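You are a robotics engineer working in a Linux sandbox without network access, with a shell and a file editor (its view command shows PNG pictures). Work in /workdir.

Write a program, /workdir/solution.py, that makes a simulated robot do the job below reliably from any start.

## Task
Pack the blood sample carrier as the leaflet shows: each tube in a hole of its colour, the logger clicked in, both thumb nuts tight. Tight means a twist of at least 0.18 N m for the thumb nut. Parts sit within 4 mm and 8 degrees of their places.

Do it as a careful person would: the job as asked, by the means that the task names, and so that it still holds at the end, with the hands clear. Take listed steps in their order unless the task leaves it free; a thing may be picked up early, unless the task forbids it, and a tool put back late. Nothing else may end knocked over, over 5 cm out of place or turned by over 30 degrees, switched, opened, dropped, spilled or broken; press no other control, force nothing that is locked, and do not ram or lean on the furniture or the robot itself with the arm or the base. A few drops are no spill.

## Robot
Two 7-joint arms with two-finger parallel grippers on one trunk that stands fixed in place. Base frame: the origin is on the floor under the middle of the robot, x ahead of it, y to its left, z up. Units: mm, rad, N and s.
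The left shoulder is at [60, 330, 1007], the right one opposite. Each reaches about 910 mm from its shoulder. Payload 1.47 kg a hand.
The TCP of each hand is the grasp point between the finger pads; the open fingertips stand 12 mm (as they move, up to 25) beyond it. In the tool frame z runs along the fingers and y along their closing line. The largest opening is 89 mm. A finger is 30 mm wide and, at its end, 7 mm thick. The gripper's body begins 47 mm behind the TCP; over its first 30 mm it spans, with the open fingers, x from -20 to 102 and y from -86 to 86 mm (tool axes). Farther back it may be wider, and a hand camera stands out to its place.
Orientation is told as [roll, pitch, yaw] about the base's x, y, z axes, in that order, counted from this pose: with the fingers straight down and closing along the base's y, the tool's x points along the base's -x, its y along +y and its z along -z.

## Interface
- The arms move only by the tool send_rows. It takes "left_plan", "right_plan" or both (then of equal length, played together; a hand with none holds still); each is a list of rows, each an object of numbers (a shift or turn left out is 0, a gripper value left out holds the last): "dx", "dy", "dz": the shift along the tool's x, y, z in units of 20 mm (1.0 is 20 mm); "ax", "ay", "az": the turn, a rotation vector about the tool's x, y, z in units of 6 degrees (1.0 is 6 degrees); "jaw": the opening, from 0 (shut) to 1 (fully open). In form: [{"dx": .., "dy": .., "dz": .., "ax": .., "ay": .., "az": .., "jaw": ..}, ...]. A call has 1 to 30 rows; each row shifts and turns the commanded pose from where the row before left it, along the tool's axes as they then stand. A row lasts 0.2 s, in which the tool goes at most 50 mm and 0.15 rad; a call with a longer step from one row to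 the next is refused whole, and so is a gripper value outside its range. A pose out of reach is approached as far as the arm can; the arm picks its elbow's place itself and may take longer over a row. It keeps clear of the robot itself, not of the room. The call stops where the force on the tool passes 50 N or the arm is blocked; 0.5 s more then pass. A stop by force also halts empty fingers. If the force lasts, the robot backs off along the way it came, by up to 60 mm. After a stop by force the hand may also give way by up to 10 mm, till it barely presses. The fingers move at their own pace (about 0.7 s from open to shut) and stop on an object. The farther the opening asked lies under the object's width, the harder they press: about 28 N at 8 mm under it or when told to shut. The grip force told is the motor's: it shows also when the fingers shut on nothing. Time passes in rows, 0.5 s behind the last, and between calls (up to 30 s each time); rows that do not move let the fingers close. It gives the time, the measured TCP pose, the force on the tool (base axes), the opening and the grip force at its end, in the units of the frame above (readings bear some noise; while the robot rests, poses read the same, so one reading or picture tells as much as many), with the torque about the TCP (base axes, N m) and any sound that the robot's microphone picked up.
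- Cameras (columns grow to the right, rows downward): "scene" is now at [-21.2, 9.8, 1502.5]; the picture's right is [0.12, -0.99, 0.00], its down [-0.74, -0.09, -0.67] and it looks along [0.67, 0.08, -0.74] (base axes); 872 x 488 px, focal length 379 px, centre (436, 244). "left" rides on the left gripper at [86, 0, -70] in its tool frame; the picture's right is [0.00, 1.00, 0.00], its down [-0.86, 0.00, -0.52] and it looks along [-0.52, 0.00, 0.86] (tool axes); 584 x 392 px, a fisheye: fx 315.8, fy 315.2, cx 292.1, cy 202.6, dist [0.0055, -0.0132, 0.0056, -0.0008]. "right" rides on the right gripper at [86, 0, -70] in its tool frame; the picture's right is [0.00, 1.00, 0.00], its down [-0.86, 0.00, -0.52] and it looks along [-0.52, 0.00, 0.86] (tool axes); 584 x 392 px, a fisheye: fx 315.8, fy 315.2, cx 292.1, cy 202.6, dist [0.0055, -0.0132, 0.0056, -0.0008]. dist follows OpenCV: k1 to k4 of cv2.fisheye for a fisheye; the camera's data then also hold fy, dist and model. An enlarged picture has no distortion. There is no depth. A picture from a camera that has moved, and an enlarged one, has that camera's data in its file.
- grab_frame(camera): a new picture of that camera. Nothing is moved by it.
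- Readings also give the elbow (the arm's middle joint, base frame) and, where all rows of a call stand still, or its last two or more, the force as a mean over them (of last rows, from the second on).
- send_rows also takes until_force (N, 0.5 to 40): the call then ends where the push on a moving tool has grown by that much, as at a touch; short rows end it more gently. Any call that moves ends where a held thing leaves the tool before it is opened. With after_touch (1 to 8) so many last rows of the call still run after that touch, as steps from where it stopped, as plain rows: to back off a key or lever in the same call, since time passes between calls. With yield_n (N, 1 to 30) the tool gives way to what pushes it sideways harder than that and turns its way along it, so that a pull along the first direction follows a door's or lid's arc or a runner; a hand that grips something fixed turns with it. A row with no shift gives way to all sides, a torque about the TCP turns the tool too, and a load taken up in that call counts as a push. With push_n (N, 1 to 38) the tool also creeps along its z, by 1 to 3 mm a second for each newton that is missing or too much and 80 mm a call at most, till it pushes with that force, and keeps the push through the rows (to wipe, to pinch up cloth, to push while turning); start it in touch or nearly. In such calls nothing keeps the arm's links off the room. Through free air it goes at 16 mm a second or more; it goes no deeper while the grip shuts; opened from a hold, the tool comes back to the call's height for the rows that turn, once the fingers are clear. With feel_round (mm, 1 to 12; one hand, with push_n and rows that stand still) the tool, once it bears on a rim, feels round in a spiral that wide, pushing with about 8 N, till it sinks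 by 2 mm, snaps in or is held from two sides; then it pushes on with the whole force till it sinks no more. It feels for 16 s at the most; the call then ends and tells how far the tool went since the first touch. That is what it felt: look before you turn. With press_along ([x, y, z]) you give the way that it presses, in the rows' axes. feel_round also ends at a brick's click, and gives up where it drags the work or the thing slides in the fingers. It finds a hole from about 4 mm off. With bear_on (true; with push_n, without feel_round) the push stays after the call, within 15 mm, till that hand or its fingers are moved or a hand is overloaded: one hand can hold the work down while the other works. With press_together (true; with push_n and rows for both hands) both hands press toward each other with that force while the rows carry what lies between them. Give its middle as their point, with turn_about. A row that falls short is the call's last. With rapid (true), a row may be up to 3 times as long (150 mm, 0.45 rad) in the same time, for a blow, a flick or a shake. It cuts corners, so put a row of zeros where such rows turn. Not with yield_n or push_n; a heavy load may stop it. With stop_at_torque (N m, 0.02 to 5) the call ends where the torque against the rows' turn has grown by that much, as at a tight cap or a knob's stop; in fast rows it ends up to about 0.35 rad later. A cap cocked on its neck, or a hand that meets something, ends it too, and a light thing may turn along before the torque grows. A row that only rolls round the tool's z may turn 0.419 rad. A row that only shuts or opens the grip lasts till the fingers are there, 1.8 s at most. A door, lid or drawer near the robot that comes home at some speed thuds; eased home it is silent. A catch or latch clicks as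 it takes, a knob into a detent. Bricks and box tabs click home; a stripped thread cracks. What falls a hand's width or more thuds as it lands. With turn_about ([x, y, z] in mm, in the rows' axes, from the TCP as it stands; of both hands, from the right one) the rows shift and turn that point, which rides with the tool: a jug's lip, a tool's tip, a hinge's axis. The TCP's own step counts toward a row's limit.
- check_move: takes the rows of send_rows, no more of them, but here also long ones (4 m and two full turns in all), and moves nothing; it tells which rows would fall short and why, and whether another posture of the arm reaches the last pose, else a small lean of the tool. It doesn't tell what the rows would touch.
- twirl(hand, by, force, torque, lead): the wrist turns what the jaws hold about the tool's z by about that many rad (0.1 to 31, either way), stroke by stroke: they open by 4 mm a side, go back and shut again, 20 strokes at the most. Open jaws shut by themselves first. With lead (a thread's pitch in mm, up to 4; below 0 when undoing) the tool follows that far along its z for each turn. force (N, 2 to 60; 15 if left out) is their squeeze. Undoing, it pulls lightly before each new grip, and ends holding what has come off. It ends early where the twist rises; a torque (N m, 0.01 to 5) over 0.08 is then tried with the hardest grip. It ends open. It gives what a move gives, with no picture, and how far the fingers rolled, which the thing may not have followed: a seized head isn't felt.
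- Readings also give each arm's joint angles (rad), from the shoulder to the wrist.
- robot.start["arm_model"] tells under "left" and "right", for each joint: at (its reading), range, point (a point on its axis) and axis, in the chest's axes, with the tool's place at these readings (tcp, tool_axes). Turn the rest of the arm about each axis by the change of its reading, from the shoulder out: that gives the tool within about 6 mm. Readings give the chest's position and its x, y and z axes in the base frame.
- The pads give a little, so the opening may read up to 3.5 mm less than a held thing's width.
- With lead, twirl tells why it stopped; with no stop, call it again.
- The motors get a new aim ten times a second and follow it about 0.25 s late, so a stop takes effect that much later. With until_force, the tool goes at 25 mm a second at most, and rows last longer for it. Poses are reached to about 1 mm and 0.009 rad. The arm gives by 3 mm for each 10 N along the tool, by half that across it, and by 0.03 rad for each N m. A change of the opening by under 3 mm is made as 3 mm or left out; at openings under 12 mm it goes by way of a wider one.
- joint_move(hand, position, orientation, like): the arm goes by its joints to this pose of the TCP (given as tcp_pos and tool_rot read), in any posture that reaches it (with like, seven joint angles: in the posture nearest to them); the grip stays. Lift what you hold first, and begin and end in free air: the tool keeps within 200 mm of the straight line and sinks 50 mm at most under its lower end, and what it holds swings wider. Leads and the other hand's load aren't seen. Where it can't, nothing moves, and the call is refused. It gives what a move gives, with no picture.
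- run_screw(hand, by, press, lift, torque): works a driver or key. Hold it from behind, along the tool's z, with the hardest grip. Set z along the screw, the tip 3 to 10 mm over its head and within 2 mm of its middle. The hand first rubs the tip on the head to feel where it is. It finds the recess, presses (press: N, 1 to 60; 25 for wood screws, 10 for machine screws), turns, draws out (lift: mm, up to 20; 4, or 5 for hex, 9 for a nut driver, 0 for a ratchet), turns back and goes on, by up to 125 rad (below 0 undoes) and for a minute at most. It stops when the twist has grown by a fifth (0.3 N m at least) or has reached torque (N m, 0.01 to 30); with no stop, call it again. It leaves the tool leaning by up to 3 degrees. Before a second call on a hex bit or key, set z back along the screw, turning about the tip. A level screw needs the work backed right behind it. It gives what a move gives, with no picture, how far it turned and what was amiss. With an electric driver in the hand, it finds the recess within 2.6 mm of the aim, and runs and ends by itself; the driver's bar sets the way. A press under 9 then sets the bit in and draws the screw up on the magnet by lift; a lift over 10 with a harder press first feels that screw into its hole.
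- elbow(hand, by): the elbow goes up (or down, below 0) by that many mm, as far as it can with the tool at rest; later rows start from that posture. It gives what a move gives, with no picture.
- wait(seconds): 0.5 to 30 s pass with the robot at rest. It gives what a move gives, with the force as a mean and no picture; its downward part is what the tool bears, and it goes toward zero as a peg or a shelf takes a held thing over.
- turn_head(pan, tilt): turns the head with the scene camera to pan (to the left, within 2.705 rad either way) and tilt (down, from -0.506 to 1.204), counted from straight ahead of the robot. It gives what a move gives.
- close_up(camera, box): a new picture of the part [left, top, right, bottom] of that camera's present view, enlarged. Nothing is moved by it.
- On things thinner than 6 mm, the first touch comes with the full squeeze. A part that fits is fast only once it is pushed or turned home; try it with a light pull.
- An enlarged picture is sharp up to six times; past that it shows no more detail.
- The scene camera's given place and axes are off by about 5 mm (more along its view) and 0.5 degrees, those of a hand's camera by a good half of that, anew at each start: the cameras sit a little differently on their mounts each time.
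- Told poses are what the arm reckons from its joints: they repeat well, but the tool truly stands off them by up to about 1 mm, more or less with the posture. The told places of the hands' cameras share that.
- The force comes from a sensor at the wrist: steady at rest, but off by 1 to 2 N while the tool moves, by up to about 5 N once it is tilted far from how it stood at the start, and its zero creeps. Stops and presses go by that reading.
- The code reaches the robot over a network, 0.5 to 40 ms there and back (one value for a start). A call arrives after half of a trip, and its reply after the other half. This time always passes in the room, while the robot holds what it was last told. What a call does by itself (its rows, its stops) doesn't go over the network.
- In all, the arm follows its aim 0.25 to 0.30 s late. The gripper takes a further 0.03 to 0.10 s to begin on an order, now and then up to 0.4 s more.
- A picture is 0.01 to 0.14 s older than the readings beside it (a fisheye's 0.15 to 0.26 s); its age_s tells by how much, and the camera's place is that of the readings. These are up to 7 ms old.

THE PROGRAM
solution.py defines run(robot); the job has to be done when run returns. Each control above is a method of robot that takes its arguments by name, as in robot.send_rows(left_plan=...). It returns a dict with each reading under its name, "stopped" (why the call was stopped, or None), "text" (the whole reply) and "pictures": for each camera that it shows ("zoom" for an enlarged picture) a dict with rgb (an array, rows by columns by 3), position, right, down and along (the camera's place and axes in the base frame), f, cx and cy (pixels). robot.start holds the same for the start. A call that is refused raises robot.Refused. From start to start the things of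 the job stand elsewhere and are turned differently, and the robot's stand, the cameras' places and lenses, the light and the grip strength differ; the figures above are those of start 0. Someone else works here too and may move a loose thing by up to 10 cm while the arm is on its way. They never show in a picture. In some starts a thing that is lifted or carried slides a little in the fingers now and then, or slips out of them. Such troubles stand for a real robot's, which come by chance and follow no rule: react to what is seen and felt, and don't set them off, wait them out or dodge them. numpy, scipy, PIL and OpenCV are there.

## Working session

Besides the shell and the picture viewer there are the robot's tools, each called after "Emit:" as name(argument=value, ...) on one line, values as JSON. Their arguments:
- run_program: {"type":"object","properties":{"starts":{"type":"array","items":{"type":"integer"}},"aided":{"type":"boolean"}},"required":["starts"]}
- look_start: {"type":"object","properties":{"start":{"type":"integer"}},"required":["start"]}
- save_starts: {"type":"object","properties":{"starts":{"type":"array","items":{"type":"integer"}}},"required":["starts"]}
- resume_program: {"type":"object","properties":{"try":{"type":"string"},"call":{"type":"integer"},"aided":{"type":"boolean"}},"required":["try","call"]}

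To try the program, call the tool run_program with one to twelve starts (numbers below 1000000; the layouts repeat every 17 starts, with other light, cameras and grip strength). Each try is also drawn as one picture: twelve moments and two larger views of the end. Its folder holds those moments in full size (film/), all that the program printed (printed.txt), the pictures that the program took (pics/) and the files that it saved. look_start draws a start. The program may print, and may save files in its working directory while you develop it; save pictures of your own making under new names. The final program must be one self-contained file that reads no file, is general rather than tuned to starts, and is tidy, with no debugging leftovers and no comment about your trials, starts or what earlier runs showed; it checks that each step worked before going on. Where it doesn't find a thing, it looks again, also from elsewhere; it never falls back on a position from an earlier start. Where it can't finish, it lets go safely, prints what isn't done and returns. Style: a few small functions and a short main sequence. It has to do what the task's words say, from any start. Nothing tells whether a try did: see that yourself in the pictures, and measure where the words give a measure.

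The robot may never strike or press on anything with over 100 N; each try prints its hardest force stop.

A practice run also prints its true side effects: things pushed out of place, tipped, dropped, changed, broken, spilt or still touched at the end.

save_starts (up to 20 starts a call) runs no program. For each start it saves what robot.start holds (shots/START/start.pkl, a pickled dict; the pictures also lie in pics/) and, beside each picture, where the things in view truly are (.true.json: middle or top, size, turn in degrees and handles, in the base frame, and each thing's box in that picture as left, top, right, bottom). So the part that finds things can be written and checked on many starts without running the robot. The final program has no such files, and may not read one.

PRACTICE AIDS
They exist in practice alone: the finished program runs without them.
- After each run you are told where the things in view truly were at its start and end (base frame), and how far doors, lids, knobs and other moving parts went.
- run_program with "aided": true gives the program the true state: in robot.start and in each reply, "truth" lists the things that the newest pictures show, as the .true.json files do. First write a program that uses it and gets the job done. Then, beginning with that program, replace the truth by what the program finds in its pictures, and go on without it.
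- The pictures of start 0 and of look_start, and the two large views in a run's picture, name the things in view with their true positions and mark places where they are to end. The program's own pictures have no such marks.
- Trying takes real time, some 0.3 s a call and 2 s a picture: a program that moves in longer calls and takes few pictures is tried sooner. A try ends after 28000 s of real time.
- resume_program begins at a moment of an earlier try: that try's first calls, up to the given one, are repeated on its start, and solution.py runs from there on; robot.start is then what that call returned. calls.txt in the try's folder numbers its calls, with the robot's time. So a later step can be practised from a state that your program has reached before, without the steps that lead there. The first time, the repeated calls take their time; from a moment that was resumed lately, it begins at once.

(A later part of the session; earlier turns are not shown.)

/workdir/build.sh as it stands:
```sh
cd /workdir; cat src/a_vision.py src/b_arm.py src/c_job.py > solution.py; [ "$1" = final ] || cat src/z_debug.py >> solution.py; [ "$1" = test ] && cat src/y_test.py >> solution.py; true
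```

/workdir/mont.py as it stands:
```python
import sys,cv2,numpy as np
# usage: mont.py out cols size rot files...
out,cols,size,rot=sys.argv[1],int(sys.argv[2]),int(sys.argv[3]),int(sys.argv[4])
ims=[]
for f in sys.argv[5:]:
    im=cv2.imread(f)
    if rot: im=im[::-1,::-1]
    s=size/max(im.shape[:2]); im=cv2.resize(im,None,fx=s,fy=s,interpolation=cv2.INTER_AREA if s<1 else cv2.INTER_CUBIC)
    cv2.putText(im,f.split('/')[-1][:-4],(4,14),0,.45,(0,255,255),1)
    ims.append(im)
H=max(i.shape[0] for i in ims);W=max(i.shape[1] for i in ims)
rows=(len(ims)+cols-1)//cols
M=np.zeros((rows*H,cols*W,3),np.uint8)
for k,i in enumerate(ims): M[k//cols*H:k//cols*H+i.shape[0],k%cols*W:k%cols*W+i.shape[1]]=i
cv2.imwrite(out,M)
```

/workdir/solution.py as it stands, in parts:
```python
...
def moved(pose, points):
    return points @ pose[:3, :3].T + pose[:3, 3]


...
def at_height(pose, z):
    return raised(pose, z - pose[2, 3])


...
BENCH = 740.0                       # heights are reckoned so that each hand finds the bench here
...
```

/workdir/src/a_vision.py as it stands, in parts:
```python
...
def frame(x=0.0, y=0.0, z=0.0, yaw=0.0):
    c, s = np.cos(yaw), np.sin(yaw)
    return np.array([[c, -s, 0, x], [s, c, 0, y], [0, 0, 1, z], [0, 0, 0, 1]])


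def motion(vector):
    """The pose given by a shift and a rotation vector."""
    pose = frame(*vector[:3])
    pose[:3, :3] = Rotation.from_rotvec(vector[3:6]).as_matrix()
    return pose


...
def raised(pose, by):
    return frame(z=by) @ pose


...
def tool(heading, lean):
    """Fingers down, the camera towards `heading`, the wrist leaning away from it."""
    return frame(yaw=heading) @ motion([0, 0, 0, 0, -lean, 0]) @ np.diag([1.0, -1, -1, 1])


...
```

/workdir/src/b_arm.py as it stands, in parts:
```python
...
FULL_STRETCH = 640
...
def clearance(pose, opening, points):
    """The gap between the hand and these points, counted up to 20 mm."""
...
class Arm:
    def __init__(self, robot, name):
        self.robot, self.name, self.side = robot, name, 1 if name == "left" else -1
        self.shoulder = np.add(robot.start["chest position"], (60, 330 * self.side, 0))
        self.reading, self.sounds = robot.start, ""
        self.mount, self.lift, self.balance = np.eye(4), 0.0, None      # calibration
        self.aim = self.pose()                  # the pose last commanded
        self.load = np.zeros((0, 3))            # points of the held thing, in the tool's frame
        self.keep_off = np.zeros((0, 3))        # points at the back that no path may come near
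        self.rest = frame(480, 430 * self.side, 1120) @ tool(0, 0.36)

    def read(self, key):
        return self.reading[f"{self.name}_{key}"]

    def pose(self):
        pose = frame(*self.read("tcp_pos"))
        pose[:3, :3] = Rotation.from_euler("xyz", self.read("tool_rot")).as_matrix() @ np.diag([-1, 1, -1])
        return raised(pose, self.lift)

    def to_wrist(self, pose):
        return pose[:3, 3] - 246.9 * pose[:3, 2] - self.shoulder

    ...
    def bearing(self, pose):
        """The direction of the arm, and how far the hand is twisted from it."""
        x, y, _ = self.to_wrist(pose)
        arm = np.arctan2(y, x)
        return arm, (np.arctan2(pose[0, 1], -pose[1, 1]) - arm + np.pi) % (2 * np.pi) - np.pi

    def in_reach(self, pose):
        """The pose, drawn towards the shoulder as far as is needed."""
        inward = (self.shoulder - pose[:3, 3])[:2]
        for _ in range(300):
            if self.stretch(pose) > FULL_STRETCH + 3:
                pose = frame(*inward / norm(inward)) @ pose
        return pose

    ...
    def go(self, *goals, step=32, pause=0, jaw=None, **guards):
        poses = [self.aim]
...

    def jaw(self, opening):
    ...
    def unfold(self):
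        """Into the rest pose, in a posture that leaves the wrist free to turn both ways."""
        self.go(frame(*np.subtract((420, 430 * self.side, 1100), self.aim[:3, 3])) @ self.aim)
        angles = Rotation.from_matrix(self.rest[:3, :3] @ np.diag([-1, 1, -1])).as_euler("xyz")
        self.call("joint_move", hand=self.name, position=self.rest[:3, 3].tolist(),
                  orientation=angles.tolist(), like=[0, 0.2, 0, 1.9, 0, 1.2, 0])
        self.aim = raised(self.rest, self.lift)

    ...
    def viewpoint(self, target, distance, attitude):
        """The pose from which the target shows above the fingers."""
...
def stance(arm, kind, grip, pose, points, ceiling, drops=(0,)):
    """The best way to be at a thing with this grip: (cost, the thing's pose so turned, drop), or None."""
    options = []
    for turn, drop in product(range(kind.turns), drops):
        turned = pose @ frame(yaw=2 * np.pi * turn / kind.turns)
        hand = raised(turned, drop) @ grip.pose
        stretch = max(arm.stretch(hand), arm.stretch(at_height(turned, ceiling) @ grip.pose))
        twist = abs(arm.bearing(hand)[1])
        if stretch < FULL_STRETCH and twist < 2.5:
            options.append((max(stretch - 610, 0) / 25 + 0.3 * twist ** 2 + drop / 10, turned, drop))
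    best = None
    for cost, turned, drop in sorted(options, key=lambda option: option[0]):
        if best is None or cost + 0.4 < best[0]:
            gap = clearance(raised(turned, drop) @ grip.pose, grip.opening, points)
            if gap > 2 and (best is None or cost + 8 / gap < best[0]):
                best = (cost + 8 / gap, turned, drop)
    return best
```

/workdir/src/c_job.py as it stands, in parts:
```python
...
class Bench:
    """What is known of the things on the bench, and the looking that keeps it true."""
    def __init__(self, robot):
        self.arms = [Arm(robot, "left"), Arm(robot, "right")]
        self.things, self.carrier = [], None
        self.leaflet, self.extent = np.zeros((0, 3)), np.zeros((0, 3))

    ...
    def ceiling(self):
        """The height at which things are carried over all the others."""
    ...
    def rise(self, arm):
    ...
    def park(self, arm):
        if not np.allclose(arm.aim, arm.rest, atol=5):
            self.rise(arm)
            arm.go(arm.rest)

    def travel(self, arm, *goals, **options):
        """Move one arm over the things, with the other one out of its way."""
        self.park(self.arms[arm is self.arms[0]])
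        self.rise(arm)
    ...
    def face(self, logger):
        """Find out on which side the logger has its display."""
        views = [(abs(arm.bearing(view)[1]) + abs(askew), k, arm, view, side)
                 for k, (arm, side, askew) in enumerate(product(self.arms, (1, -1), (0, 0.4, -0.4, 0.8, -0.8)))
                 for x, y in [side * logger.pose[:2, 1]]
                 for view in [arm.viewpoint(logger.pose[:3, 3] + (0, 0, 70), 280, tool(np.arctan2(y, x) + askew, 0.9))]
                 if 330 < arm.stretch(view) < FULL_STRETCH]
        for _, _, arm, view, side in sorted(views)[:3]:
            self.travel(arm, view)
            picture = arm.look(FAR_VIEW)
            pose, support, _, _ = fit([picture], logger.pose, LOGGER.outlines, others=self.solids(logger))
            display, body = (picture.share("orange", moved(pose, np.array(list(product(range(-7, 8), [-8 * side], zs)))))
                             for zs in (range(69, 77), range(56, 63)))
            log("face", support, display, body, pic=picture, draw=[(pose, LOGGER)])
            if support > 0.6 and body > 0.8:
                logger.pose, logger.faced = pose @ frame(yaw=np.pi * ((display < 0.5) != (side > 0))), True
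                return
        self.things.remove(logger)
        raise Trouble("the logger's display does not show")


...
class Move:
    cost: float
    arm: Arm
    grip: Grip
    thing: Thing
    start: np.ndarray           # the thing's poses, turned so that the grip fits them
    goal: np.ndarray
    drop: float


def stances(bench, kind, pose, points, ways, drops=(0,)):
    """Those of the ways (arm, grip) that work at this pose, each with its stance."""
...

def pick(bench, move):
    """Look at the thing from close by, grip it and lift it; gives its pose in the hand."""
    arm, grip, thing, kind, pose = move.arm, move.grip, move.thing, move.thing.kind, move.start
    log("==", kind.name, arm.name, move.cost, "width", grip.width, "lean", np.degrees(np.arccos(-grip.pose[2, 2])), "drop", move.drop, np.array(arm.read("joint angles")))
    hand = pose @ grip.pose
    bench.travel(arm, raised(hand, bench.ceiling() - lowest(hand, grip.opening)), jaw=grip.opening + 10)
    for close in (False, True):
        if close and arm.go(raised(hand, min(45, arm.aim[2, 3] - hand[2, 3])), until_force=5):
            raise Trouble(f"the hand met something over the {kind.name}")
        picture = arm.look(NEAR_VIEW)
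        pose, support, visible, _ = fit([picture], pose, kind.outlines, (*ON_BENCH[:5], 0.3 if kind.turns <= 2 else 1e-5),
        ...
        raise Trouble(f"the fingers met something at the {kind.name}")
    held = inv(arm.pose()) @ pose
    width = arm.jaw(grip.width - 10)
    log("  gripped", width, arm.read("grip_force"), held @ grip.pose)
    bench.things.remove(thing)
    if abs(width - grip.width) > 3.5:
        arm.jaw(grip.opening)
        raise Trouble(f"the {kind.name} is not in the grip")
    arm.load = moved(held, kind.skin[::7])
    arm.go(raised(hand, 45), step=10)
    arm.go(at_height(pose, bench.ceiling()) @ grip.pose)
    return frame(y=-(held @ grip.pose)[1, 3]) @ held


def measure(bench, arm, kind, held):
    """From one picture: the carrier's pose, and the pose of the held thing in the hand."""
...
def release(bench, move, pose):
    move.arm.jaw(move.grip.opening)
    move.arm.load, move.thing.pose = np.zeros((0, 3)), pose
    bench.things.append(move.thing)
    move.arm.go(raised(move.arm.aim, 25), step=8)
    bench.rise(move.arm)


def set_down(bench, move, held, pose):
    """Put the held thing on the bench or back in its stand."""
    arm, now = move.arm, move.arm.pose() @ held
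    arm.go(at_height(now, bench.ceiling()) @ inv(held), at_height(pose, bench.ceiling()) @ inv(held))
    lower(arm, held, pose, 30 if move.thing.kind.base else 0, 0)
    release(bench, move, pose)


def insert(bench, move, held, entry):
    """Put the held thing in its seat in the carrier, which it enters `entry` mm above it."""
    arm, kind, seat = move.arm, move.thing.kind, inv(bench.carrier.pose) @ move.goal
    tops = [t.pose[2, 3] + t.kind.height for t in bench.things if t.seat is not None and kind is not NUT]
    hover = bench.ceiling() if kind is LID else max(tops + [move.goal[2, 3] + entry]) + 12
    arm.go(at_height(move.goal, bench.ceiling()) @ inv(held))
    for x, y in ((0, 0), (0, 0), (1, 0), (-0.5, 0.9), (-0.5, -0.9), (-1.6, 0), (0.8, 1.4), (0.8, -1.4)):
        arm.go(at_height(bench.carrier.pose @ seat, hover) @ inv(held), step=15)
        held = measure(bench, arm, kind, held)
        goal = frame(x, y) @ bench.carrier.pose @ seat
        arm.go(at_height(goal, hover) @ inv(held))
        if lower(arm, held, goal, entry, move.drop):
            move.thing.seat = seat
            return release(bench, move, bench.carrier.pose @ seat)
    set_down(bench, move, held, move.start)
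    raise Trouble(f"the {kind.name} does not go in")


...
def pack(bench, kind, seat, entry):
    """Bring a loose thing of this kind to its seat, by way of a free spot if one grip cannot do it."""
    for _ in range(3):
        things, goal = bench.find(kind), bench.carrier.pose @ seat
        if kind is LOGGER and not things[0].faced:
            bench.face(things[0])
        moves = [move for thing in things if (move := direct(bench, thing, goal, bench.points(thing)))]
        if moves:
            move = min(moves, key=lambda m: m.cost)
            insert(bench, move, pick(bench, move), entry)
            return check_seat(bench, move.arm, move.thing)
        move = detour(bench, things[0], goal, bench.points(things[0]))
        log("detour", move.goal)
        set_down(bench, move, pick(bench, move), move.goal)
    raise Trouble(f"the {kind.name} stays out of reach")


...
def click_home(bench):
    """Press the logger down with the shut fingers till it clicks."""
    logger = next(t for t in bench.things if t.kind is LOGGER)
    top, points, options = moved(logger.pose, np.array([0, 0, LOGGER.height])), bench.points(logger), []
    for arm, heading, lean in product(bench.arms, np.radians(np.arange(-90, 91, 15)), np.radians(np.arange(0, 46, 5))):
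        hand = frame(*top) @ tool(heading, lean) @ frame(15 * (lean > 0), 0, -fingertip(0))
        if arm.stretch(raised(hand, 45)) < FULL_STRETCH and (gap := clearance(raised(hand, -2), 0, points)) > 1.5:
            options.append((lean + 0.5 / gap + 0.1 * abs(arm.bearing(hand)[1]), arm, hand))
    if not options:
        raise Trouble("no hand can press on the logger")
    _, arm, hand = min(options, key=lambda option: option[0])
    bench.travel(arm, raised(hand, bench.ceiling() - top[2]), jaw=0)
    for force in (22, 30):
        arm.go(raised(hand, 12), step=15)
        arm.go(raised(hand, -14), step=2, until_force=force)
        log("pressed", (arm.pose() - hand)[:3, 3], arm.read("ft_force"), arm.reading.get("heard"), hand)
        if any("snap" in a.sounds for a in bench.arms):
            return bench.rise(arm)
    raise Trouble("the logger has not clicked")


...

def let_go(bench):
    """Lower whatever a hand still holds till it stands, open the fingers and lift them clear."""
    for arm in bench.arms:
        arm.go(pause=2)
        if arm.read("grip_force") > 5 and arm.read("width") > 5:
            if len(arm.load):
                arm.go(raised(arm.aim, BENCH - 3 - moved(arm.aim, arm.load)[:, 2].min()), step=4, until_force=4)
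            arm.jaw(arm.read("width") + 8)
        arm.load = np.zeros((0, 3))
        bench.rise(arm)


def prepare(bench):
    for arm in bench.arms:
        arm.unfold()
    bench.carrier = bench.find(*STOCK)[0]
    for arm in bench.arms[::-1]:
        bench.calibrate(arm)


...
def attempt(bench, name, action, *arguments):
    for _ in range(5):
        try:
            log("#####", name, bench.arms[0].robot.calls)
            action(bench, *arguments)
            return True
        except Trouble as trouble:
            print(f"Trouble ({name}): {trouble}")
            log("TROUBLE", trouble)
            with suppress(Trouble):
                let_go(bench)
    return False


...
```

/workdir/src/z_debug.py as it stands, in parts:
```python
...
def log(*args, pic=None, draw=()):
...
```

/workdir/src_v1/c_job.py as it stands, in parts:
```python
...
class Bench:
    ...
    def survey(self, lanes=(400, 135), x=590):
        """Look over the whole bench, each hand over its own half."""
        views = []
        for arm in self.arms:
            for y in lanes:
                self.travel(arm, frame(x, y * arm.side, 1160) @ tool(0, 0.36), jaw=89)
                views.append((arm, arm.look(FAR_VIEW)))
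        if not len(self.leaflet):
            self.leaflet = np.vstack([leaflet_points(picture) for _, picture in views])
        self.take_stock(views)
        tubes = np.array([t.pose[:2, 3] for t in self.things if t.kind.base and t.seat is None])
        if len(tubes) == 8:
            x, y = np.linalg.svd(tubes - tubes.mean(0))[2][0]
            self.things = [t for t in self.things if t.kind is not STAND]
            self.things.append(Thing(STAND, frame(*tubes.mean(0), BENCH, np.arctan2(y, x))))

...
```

```bash
cd /workdir; grep -A22 "^face" runs/021_start17/log.txt | cut -c1-200 | head -18; ls runs/021_start17/film | tr '\n' ' '; python3 mont.py m.png 4 450 0 runs/021_start17/o051.jpg runs/021_start17/o054.jpg runs/021_start17/o055.jpg $(ls runs/021_start17/film/* | sed -n 11p)
```

```text
face 0.89 0.00 1.00 #51
== logger left 4.68 width 26 lean 20.00 drop 13 [-1.0 -0.5 0.6 2.1 0.5 1.2 -0.6] 
  at logger 0.87 1.00 <578.7 91.5 740.0|0.0 0.0 -102.5> #52
  at logger 0.83 1.00 <578.9 91.3 740.0|0.0 0.0 -102.8> #53
  gripped 26.00 23.80 <-1.2 0.2 -0.6|-0.1 0.1 0.2> 
  held 0.77 0.64 <-0.2 0.0 -1.8|0.0 0.1 0.0> carrier 0.63 0.35 <732.2 102.8 740.0|0.0 0.0 -106.8> #54
    gap [-0.1 -0.4 16.5] [-0.000 0.004 -0.001] [-0.2, 0.2, -1.9] 
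    gap [-0.0 -0.1 13.1] [-0.001 0.002 0.001] [-0.4, 0.3, -2.0] 
  placed 0.98 0.77 <0.5 0.3 0.4|0.2 0.0 -1.2> #55
##### click the logger in 431 
pressed [2.9 -1.5 0.3] [-0.1, 0.2, 13.1] None <772.4 90.7 864.0|175.0 -23.0 23.0> 
pressed [3.5 -1.5 0.3] [0.3, 0.1, 12.7] None <772.4 90.7 864.0|175.0 -23.0 23.0> 
TROUBLE the logger has not clicked 
##### click the logger in 441 
pressed [3.4 -1.7 0.3] [-0.1, 0.2, 11.3] None <772.4 90.7 864.0|175.0 -23.0 23.0> 
pressed [3.0 -2.2 0.4] [0.0, 0.2, 11.0] None <772.4 90.7 864.0|175.0 -23.0 23.0> 
TROUBLE the logger has not clicked 
##### click the logger in 451 
00_0s.png 01_27s.png 02_61s.png 03_85s.png 04_111s.png 05_157s.png 06_197s.png 07_277s.png 08_345s.png 09_425s.png 10_586s.png 11_641s.png 
```

View /workdir/m.png

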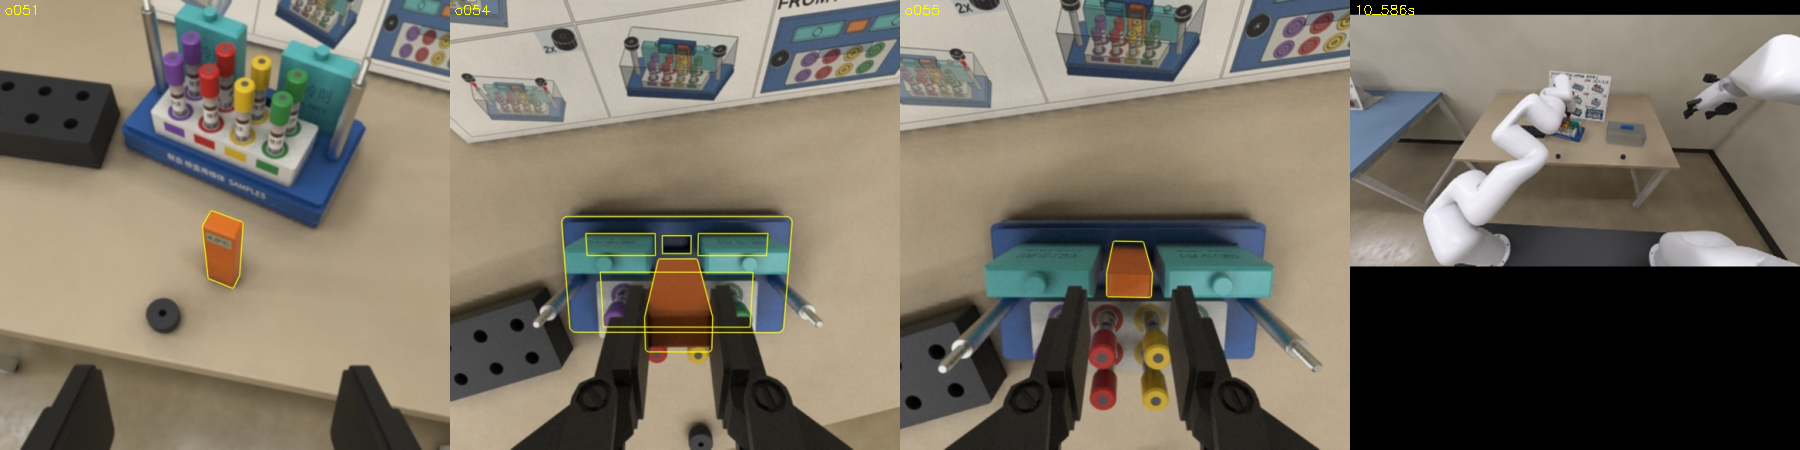

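```bash
cd /workdir; cat > src/y_test.py <<'E'

def run(robot):
    bench = Bench(robot)
    L, R = bench.arms
    L.lift = 0.7; L.aim = L.pose()
    def show(tag):
        log(tag, L.pose(), L.aim, L.read("ft_force"), L.read("moment"), L.reading["t"], L.reading["stopped"], L.reading.get("heard"), np.array(L.read("joint angles")))
    hand = motion([772.4, 90.7, 864.0, *np.radians([175.0, -23.0, 23.0])])
    hand = frame(772.4, 90.7, 864) @ tool(np.radians(-15), np.radians(15))
    show("start"); log(hand)
    L.go(raised(hand, 12), step=15); show("above")
    L.go(raised(hand, -14), step=2, until_force=22); show("until")
    L.go(raised(hand, 3), step=15); show("above")
    for d in (0, -2, -4, -6, -8, -10):
        L.go(raised(hand, d), step=1, pause=2); show(d)
    L.go(raised(hand, 30), step=15)
E
sh build.sh test
```

```text
(no output)
```

Emit:
resume_program(try="021_start17", call=433)

```text
start 17: the program ran to its end; ended at 583 s after 10 calls; force stops 0; side effects: none; picture: runs/022_start17/film.png
truly, at the start (base frame, mm): sample carrier middle [732.0, 102.0, 803.0], turned -106.0 degrees; white tube rack middle [687.0, 485.0, 761.0], turned 174.0 degrees; carrier lid middle [676.0, -179.0, 796.0], turned -95.0 degrees; purple sample tube middle [694.0, 307.0, 788.0], turned -89.0 degrees; purple sample tube middle [732.0, 268.0, 788.0], turned -89.0 degrees; red sample tube middle [692.0, 387.0, 788.0], turned -39.0 degrees; red sample tube middle [731.0, 348.0, 788.0], turned -39.0 degrees; yellow sample tube middle [694.0, 267.0, 788.0], turned -114.0 degrees; yellow sample tube middle [730.0, 388.0, 788.0], turned -114.0 degrees; green sample tube middle [693.0, 347.0, 788.0], turned -64.0 degrees; green sample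 tube middle [732.0, 308.0, 788.0], turned -64.0 degrees; cool pack middle [790.0, -83.0, 784.0], turned -69.0 degrees; cool pack middle [561.0, -113.0, 784.0], turned 114.0 degrees; temperature logger middle [578.0, 92.0, 782.0], turned -103.0 degrees; thumb nut middle [541.0, -240.0, 749.0], turned 73.0 degrees; thumb nut middle [526.0, 134.0, 749.0], turned -121.0 degrees
truly, at the end (base frame, mm): sample carrier middle [732.0, 102.0, 803.0], turned -106.0 degrees; white tube rack middle [711.0, 109.0, 773.0], turned -106.0 degrees; carrier lid middle [696.0, -269.0, 796.0], turned -96.0 degrees; purple sample tube middle [710.0, 159.0, 802.0], turned -106.0 degrees; purple sample tube middle [737.0, 151.0, 802.0], turned -75.0 degrees; red sample tube middle [702.0, 128.0, 802.0], turned -60.0 degrees; red sample tube middle [729.0, 120.0, 802.0], turned 4.0 degrees; yellow sample tube middle [719.0, 89.0, 802.0], turned -71.0 degrees; yellow sample tube middle [692.0, 98.0, 802.0], turned -127.0 degrees; green sample tube middle [710.0, 59.0, 802.0], turned -86.0 degrees; green sample tube middle [683.0, 67.0, 802.0], turned -88.0 degrees; cool pack middle [750.0, 42.0, 796.0], turned -107.0 degrees; cool pack middle [780.0, 144.0, 796.0], turned 73.0 degrees; temperature logger middle [765.0, 93.0, 794.0], turned -108.0 degrees; thumb nut middle [541.0, -240.0, 749.0], turned 73.0 degrees; thumb nut middle [526.0, 134.0, 749.0], turned -121.0 degrees
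```

```bash
cd /workdir; cut -c1-260 runs/022_start17/log.txt
```

```text
start <773.6 89.9 904.1|175.1 -23.4 23.1> <773.6 89.9 904.1|175.1 -23.4 23.1> [-0.2, 0.3, -1.4] [-0.05, -0.08, 0.0] 567.70 None None [-2.4 -1.1 2.3 0.9 0.8 1.2 -0.2] 
<772.4 90.7 864.0|175.0 -23.0 23.0> 
above <772.0 89.9 877.0|175.3 -22.7 23.1> <772.4 90.7 876.0|175.0 -23.0 23.0> [0.2, 0.4, -1.1] [-0.07, -0.02, -0.02] 568.70 None None [-2.4 -1.1 2.3 0.9 0.8 1.1 -0.2] 
   >> 571.90 ['heard: snap'] 
until <773.2 90.2 863.8|175.2 -22.7 23.9> <772.4 90.7 850.0|175.0 -23.0 23.0> [-2.6, 1.2, 12.8] [0.01, 0.1, 0.02] 571.90 None snap [-2.4 -1.1 2.3 1.0 0.8 1.1 -0.2] 
above <772.2 90.8 867.8|175.3 -22.6 23.0> <772.4 90.7 867.0|175.0 -23.0 23.0> [-0.4, 0.3, -1.6] [-0.05, -0.13, 0.0] 573.00 None None [-2.4 -1.1 2.3 1.0 0.8 1.1 -0.2] 
0 <772.4 91.1 864.3|175.3 -22.6 23.0> <772.4 90.7 864.0|175.0 -23.0 23.0> [-0.2, 0.2, -1.3] [-0.04, -0.08, 0.01] 574.60 None None [-2.4 -1.1 2.3 1.0 0.8 1.1 -0.2] 
-2 <772.3 91.1 863.7|175.3 -22.6 23.1> <772.4 90.7 862.0|175.0 -23.0 23.0> [0.2, 0.2, 1.3] [-0.04, -0.05, -0.01] 576.00 None None [-2.4 -1.1 2.3 1.0 0.8 1.1 -0.2] 
-4 <772.4 91.1 863.7|175.3 -22.8 23.1> <772.4 90.7 860.0|175.0 -23.0 23.0> [-0.8, 0.5, 3.2] [-0.03, -0.02, 0.01] 577.40 None None [-2.4 -1.1 2.3 1.0 0.8 1.1 -0.2] 
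-6 <772.2 91.1 863.7|175.3 -22.7 23.4> <772.4 90.7 858.0|175.0 -23.0 23.0> [0.4, 0.4, 5.0] [-0.02, -0.04, 0.01] 578.80 None None [-2.4 -1.1 2.3 1.0 0.8 1.1 -0.2] 
-8 <772.2 91.1 863.7|175.3 -22.7 23.4> <772.4 90.7 856.0|175.0 -23.0 23.0> [-0.5, 0.8, 7.1] [-0.02, 0.0, 0.01] 580.20 None None [-2.4 -1.1 2.3 1.0 0.8 1.1 -0.2] 
-10 <772.3 91.0 863.7|175.3 -22.7 23.6> <772.4 90.7 854.0|175.0 -23.0 23.0> [-1.4, 1.1, 9.5] [-0.02, 0.06, 0.01] 581.60 None None [-2.4 -1.1 2.3 1.0 0.8 1.1 -0.2] 
```

```bash
cd /workdir; python3 - <<'E'
s=open('src/b_arm.py').read()
s=s.replace("self.rest = frame(480, 430 * self.side, 1120) @ tool(0, 0.36)","self.rest = frame(570, 500 * self.side, 1100) @ tool(0, 0.2)")
s=s.replace('''        self.go(frame(*np.subtract((420, 430 * self.side, 1100), self.aim[:3, 3])) @ self.aim)
''','''        with suppress(Trouble):
            self.go(frame(*np.subtract((450, 450 * self.side, 1100), self.aim[:3, 3])) @ self.aim)
''')
s=s.replace("like=[0, 0.2, 0, 1.9, 0, 1.2, 0]","like=[0, 0.3, 0, 1.6, 0, 1.2, 0]")
s=s.replace('''    def in_reach(self''','''    def strain(self, pose):
        """How awkward a pose is: far out, close in or with a twisted wrist."""
        stretch, twist = self.stretch(pose), abs(self.bearing(pose)[1])
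        if stretch > FULL_STRETCH or twist > 2.5:
            return np.inf
        return (max(stretch - 610, 0) + max(430 - norm(self.to_wrist(pose)[:2]), 0)) / 25 + 0.3 * twist ** 2

    def in_reach(self''')
s=s.replace('''        hand = raised(turned, drop) @ grip.pose
        stretch = max(arm.stretch(hand), arm.stretch(at_height(turned, ceiling) @ grip.pose))
        twist = abs(arm.bearing(hand)[1])
        if stretch < FULL_STRETCH and twist < 2.5:
            options.append((max(stretch - 610, 0) / 25 + 0.3 * twist ** 2 + drop / 10, turned, drop))
''','''        strain = max(arm.strain(place @ grip.pose) for place in (raised(turned, drop), at_height(turned, ceiling)))
        if strain < np.inf:
            options.append((strain + drop / 10, turned, drop))
''')
open('src/b_arm.py','w').write(s)

s=open('src/c_job.py').read()
s=s.replace('''        self.things, self.carrier = [], None
''','''        self.things, self.carrier, self.carrying = [], None, None
''')
s=s.replace('''        self.rise(arm)
        arm.go(*goals, **options)
''','''        self.rise(arm)
        if abs(arm.read("joint angles")[2]) > 1.5:
            log("unfold", np.array(arm.read("joint angles")))
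            arm.unfold()
        arm.go(*goals, **options)
''')
a=s.index("        views = [(abs(arm.bearing(view)"); b=s.index("            self.travel(arm, view)")
s=s[:a]+'''        views = []
        for arm, side, askew, (flip, lean) in product(self.arms, (1, -1), (0, 0.4, -0.4, 0.8, -0.8), ((0, 0.9), (np.pi, -0.25))):
            x, y = side * logger.pose[:2, 1]
            view = arm.viewpoint(logger.pose[:3, 3] + (0, 0, 70), 280, tool(np.arctan2(y, x) + askew + flip, lean))
            if clearance(view, 89, self.leaflet) > 15:
                views.append((arm.strain(view) + abs(askew), arm, view, side))
        for _, arm, view, side in sorted(views, key=lambda v: v[0])[:3]:
'''+s[b:]
s=s.replace("arm.go(raised(hand, -14), step=2, until_force=force)","arm.go(raised(hand, -1.6 * force), step=2, until_force=force)")
s=s.replace("for force in (22, 30):","for force in (18, 26):")
s=s.replace('''    arm.load = moved(held, kind.skin[::7])
    arm.go(raised(hand, 45), step=10)
    arm.go(at_height(pose, bench.ceiling()) @ grip.pose)
    return frame(y=-(held @ grip.pose)[1, 3]) @ held
''','''    move.held = frame(y=-(held @ grip.pose)[1, 3]) @ held
    bench.carrying, arm.load = move, moved(held, kind.skin[::7])
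    arm.go(raised(hand, 45), step=10)
    arm.go(at_height(pose, bench.ceiling()) @ grip.pose)
''')
s=s.replace('''grip it and lift it; gives its pose in the hand."""''','''grip it and lift it."""''')
s=s.replace('''    drop: float

''','''    drop: float
    held: np.ndarray = None     # its pose in the hand

''',1)
s=s.replace('''    move.arm.load, move.thing.pose = np.zeros((0, 3)), pose
''','''    bench.carrying, move.arm.load, move.thing.pose = None, np.zeros((0, 3)), pose
''')
s=s.replace('''def set_down(bench, move, held, pose):''','''def set_down(bench, move, pose):''').replace('''    arm, now = move.arm, move.arm.pose() @ held
    arm.go(at_height(now, bench.ceiling()) @ inv(held), at_height(pose, bench.ceiling()) @ inv(held))''','''    arm, held = move.arm, move.held
    arm.go(*(at_height(place, bench.ceiling()) @ inv(held) for place in (arm.aim @ held, pose)))''')
s=s.replace("def insert(bench, move, held, entry):","def insert(bench, move, entry):")
s=s.replace('''    arm.go(at_height(move.goal, bench.ceiling()) @ inv(held))
''','''    arm.go(at_height(move.goal, bench.ceiling()) @ inv(move.held))
''')
s=s.replace('''        arm.go(at_height(bench.carrier.pose @ seat, hover) @ inv(held), step=15)
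        held = measure(bench, arm, kind, held)
''','''        arm.go(at_height(bench.carrier.pose @ seat, hover) @ inv(move.held), step=15)
        move.held = held = measure(bench, arm, kind, move.held)
''')
s=s.replace('''    set_down(bench, move, held, move.start)
    raise''','''    raise''')
s=s.replace('''            insert(bench, move, pick(bench, move), entry)
''','''            pick(bench, move)
            insert(bench, move, entry)
''')
s=s.replace('''            set_down(bench, move, pick(bench, move), move.goal)''','''            pick(bench, move)
            set_down(bench, move, move.goal)''')
s=s.replace('''        set_down(bench, move, pick(bench, move), move.goal)''','''        pick(bench, move)
        set_down(bench, move, move.goal)''')
a=s.index("def let_go(bench):"); b=s.index("def prepare(")
s=s[:a]+'''def let_go(bench):
    """Put back what is still held, or else lower it till it stands; then open the fingers and lift them."""
    move = bench.carrying
    if move and abs(move.arm.jaw(move.grip.width - 10) - move.grip.width) < 3.5:
        try:
            set_down(bench, move, move.start)
        except Trouble:
            sink = moved(move.arm.aim, move.arm.load)[:, 2].min(initial=move.arm.aim[2, 3]) - BENCH
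            with suppress(Trouble):
                move.arm.go(raised(move.arm.aim, -sink * bool(bench.carrying)), step=4, until_force=4)
    bench.carrying = None
    for arm in bench.arms:
        arm.load = np.zeros((0, 3))
        if arm.read("grip_force") > 5:
            arm.jaw(arm.read("width") + 8)
        bench.rise(arm)


'''+s[b:]
open('src/c_job.py','w').write(s)
E
sh build.sh; python3 -c "import ast;ast.parse(open('solution.py').read())"
cat > rep.sh <<'E'
# brief report of a run's log
for d in "$@"; do echo "--- $d"; grep -h "TROUBLE\|detour\|face\|press\|>>\|real\|gone\|unfold\|^stroke\|tight\|^recover" runs/$d/log.txt | grep -v "^#####\|heard: snap" | cut -c1-${W:-170}; tail -3 runs/$d/printed.txt | grep -i "error"; done
E
```

```text
(no output)
```

Emit:
run_program(starts=[19,32,23,27])

```text
start 19: the program ran to its end; ended at 451 s after 363 calls; force stops 0; side effects: none; picture: runs/023_start19/film.png
truly, at the start (base frame, mm): sample carrier middle [696.0, 58.0, 803.0], turned 3.0 degrees; white tube rack middle [576.0, 285.0, 761.0], turned -90.0 degrees; carrier lid middle [724.0, -228.0, 796.0], turned -109.0 degrees; purple sample tube middle [663.0, 355.0, 788.0], turned -105.0 degrees; purple sample tube middle [689.0, 306.0, 788.0], turned -105.0 degrees; red sample tube middle [684.0, 432.0, 788.0], turned -55.0 degrees; red sample tube middle [710.0, 384.0, 788.0], turned -55.0 degrees; yellow sample tube middle [652.0, 317.0, 788.0], turned -130.0 degrees; yellow sample tube middle [720.0, 422.0, 788.0], turned -130.0 degrees; green sample tube middle [673.0, 394.0, 788.0], turned -80.0 degrees; green sample tube middle [699.0, 345.0, 788.0], turned -80.0 degrees; cool pack middle [530.0, -28.0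, 784.0], turned 107.0 degrees; cool pack middle [573.0, -277.0, 784.0], turned -120.0 degrees; temperature logger middle [675.0, 196.0, 782.0], turned -126.0 degrees; thumb nut middle [548.0, 151.0, 749.0], turned 126.0 degrees; thumb nut middle [547.0, -111.0, 749.0], turned 96.0 degrees
truly, at the end (base frame, mm): sample carrier middle [696.0, 58.0, 803.0], turned 3.0 degrees; white tube rack middle [576.0, 285.0, 761.0], turned -90.0 degrees; carrier lid middle [724.0, -228.0, 796.0], turned -109.0 degrees; purple sample tube middle [663.0, 355.0, 788.0], turned -105.0 degrees; purple sample tube middle [689.0, 306.0, 788.0], turned -105.0 degrees; red sample tube middle [684.0, 432.0, 788.0], turned -55.0 degrees; red sample tube middle [710.0, 384.0, 788.0], turned -55.0 degrees; yellow sample tube middle [652.0, 317.0, 788.0], turned -130.0 degrees; yellow sample tube middle [720.0, 422.0, 788.0], turned -130.0 degrees; green sample tube middle [673.0, 394.0, 788.0], turned -80.0 degrees; green sample tube middle [699.0, 345.0, 788.0], turned -80.0 degrees; cool pack middle [530.0, -28.0, 784.0], turned 107.0 degrees; cool pack middle [573.0, -277.0, 784.0], turned -120.0 degrees; temperature logger middle [675.0, 196.0, 782.0], turned -126.0 degrees; thumb nut middle [548.0, 151.0, 749.0], turned 126.0 degrees; thumb nut middle [547.0, -111.0, 749.0], turned 96.0 degrees
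Trouble (look over the bench): no carrier found
Trouble (look over the bench): no carrier found
Trouble (look over the bench): no carrier found
Trouble (look over the bench): no carrier found
Trouble (look over the bench): no carrier found
Not done: look over the bench; make the thumb nuts reachable; put in the rack; put in a purple tube; put in a purple tube; put in a red tube; put in a red tube; put in a yellow tube; put in a yellow tube; put in a green tube; put in a green tube; put in a cool pack; put in a cool pack; put in the logger; click the logger in; put on the lid; put on a thumb nut; tighten a thumb nut; put on a thumb nut; tighten a thumb nut

start 32: the program ran to its end; ended at 478 s after 351 calls; force stops 0; side effects: none; picture: runs/023_start32/film.png
truly, at the start (base frame, mm): sample carrier middle [730.0, -60.0, 803.0], turned -107.0 degrees; white tube rack middle [609.0, 286.0, 761.0], turned 86.0 degrees; carrier lid middle [753.0, -349.0, 796.0], turned 170.0 degrees; purple sample tube middle [722.0, 214.0, 788.0], turned -69.0 degrees; purple sample tube middle [772.0, 190.0, 788.0], turned -69.0 degrees; red sample tube middle [693.0, 288.0, 788.0], turned -19.0 degrees; red sample tube middle [743.0, 265.0, 788.0], turned -19.0 degrees; yellow sample tube middle [736.0, 176.0, 788.0], turned -94.0 degrees; yellow sample tube middle [728.0, 302.0, 788.0], turned -94.0 degrees; green sample tube middle [707.0, 251.0, 788.0], turned -44.0 degrees; green sample tube middle [757.0, 227.0, 788.0], turned -44.0 degrees; cool pack middle [589.0, -105.0, 784.0], turned -29.0 degrees; cool pack middle [589.0, -229.0, 784.0], turned -106.0 degrees; temperature logger middle [530.0, 76.0, 782.0], turned -108.0 degrees;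 thumb nut middle [588.0, -341.0, 749.0], turned 1.0 degrees; thumb nut middle [550.0, -160.0, 749.0], turned -3.0 degrees
truly, at the end (base frame, mm): sample carrier middle [730.0, -60.0, 803.0], turned -107.0 degrees; white tube rack middle [710.0, -54.0, 773.0], turned -107.0 degrees; carrier lid middle [753.0, -349.0, 796.0], turned 170.0 degrees; purple sample tube middle [710.0, -5.0, 802.0], turned -57.0 degrees; purple sample tube middle [738.0, -13.0, 802.0], turned -114.0 degrees; red sample tube middle [728.0, -43.0, 802.0], turned -42.0 degrees; red sample tube middle [701.0, -35.0, 802.0], turned -10.0 degrees; yellow sample tube middle [718.0, -74.0, 802.0], turned -50.0 degrees; yellow sample tube middle [692.0, -66.0, 802.0], turned -104.0 degrees; green sample tube middle [709.0, -104.0, 802.0], turned -63.0 degrees; green sample tube middle [682.0, -96.0, 802.0], turned -62.0 degrees; cool pack middle [589.0, -105.0, 784.0], turned -29.0 degrees; cool pack middle [589.0, -229.0, 784.0], turned -106.0 degrees; temperature logger middle [530.0, 76.0, 782.0], turned -108.0 degrees; thumb nut middle [588.0, -341.0, 749.0], turned 1.0 degrees; thumb nut middle [550.0, -160.0, 749.0], turned -3.0 degrees
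Trouble (put in a cool pack): no hand can bring the cool pack to its place
Trouble (put in a cool pack): no hand can bring the cool pack to its place
Trouble (put in a cool pack): no hand can bring the cool pack to its place
Trouble (put in a cool pack): no hand can bring the cool pack to its place
Trouble (put in a cool pack): no hand can bring the cool pack to its place
Not done: put in a cool pack; put in a cool pack; put in the logger; click the logger in; put on the lid; put on a thumb nut; tighten a thumb nut; put on a thumb nut; tighten a thumb nut

start 23: the program ran to its end; ended at 904 s after 660 calls; force stops 0; side effects: none; picture: runs/023_start23/film.png
truly, at the start (base frame, mm): sample carrier middle [682.0, 46.0, 803.0], turned -90.0 degrees; white tube rack middle [560.0, 250.0, 761.0], turned -109.0 degrees; carrier lid middle [696.0, -279.0, 796.0], turned 98.0 degrees; purple sample tube middle [698.0, 278.0, 788.0], turned -127.0 degrees; purple sample tube middle [705.0, 223.0, 788.0], turned -127.0 degrees; red sample tube middle [747.0, 342.0, 788.0], turned -77.0 degrees; red sample tube middle [753.0, 287.0, 788.0], turned -77.0 degrees; yellow sample tube middle [674.0, 246.0, 788.0], turned -152.0 degrees; yellow sample tube middle [777.0, 319.0, 788.0], turned -152.0 degrees; green sample tube middle [723.0, 310.0, 788.0], turned -102.0 degrees; green sample tube middle [729.0, 255.0, 788.0], turned -102.0 degrees; cool pack middle [544.0, -175.0, 784.0], turned 120.0 degrees; cool pack middle [806.0, 4.0, 784.0], turned 96.0 degrees; temperature logger middle [519.0, 83.0, 782.0], turned -82.0 degrees; thumb nut middle [570.0, 33.0, 749.0], turned -115.0 degrees; thumb nut middle [779.0, 122.0, 749.0], turned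 -122.0 degrees
truly, at the end (base frame, mm): sample carrier middle [682.0, 46.0, 803.0], turned -90.0 degrees; white tube rack middle [659.0, 45.0, 773.0], turned -90.0 degrees; carrier lid middle [683.0, 47.0, 822.0], turned 90.0 degrees; purple sample tube middle [674.0, 94.0, 802.0], turned 173.0 degrees; purple sample tube middle [646.0, 93.0, 802.0], turned -125.0 degrees; red sample tube middle [645.0, 62.0, 802.0], turned -76.0 degrees; red sample tube middle [674.0, 62.0, 802.0], turned -167.0 degrees; yellow sample tube middle [645.0, 29.0, 802.0], turned -153.0 degrees; yellow sample tube middle [673.0, 30.0, 802.0], turned 118.0 degrees; green sample tube middle [674.0, -3.0, 802.0], turned 168.0 degrees; green sample tube middle [645.0, -3.0, 802.0], turned -105.0 degrees; cool pack middle [717.0, 98.0, 796.0], turned 90.0 degrees; cool pack middle [716.0, -7.0, 796.0], turned 90.0 degrees; temperature logger middle [716.0, 45.0, 794.0], turned -91.0 degrees; thumb nut middle [570.0, 33.0, 749.0], turned -115.0 degrees; thumb nut middle [683.0, 140.0, 862.0], turned -122.0 degrees
Trouble (put on the lid): the lid is not where it was
Trouble (tighten a thumb nut): the rows must be a list of 1 to 30 entries
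Trouble (tighten a thumb nut): the rows must be a list of 1 to 30 entries
Trouble (tighten a thumb nut): the rows must be a list of 1 to 30 entries
Trouble (tighten a thumb nut): the rows must be a list of 1 to 30 entries
Trouble (tighten a thumb nut): the rows must be a list of 1 to 30 entries
Not done: tighten a thumb nut; put on a thumb nut; tighten a thumb nut

start 27: the program ran to its end; ended at 1536 s after 1154 calls; force stops 0; side effects: none; picture: runs/023_start27/film.png
truly, at the start (base frame, mm): sample carrier middle [719.0, -93.0, 803.0], turned -102.0 degrees; white tube rack middle [603.0, 176.0, 761.0], turned 111.0 degrees; carrier lid middle [691.0, -330.0, 796.0], turned 23.0 degrees; purple sample tube middle [715.0, 143.0, 788.0], turned -100.0 degrees; purple sample tube middle [745.0, 97.0, 788.0], turned -100.0 degrees; red sample tube middle [729.0, 222.0, 788.0], turned -50.0 degrees; red sample tube middle [759.0, 175.0, 788.0], turned -50.0 degrees; yellow sample tube middle [707.0, 103.0, 788.0], turned -125.0 degrees; yellow sample tube middle [766.0, 215.0, 788.0], turned -125.0 degrees; green sample tube middle [722.0, 182.0, 788.0], turned -75.0 degrees; green sample tube middle [752.0, 136.0, 788.0], turned -75.0 degrees; cool pack middle [626.0, -497.0, 784.0], turned -174.0 degrees; cool pack middle [550.0, -161.0, 784.0], turned -17.0 degrees; temperature logger middle [597.0, 52.0, 782.0], turned -91.0 degrees; thumb nut middle [603.0, -71.0, 749.0], turned -164.0 degrees; thumb nut middle [540.0, 63.0, 749.0], turned -166.0 degrees
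truly, at the end (base frame, mm): sample carrier middle [724.0, -88.0, 803.0], turned -103.0 degrees; white tube rack middle [702.0, -84.0, 773.0], turned -103.0 degrees; carrier lid middle [725.0, -88.0, 822.0], turned 76.0 degrees; purple sample tube middle [727.0, -40.0, 802.0], turned -86.0 degrees; purple sample tube middle [700.0, -33.0, 802.0], turned -115.0 degrees; red sample tube middle [720.0, -72.0, 802.0], turned -37.0 degrees; red sample tube middle [692.0, -65.0, 802.0], turned -58.0 degrees; yellow sample tube middle [712.0, -103.0, 802.0], turned -79.0 degrees; yellow sample tube middle [685.0, -96.0, 802.0], turned -139.0 degrees; green sample tube middle [678.0, -128.0, 802.0], turned -81.0 degrees; green sample tube middle [705.0, -134.0, 802.0], turned -91.0 degrees; cool pack middle [745.0, -148.0, 796.0], turned -103.0 degrees; cool pack middle [769.0, -45.0, 796.0], turned -103.0 degrees; temperature logger middle [757.0, -96.0, 794.0], turned -103.0 degrees; thumb nut middle [603.0, -71.0, 749.0], turned -164.0 degrees; thumb nut middle [746.0, 3.0, 860.0], turned -173.0 degrees
Trouble (put on a thumb nut): the thumb nut does not go in
Trouble (tighten a thumb nut): stopped in row 3 (left hand): the held thing left the tool; the commanded pose is now the measured one
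Trouble (tighten a thumb nut): stopped in row 2 (left hand): the held thing left the tool; the commanded pose is now the measured one
Trouble (tighten a thumb nut): the thumb nut is not in the grip
Trouble (tighten a thumb nut): stopped in row 10 (left hand): the held thing left the tool; the commanded pose is now the measured one
Trouble (tighten a thumb nut): the thumb nut does not come tight
Not done: tighten a thumb nut; put on a thumb nut; tighten a thumb nut
```

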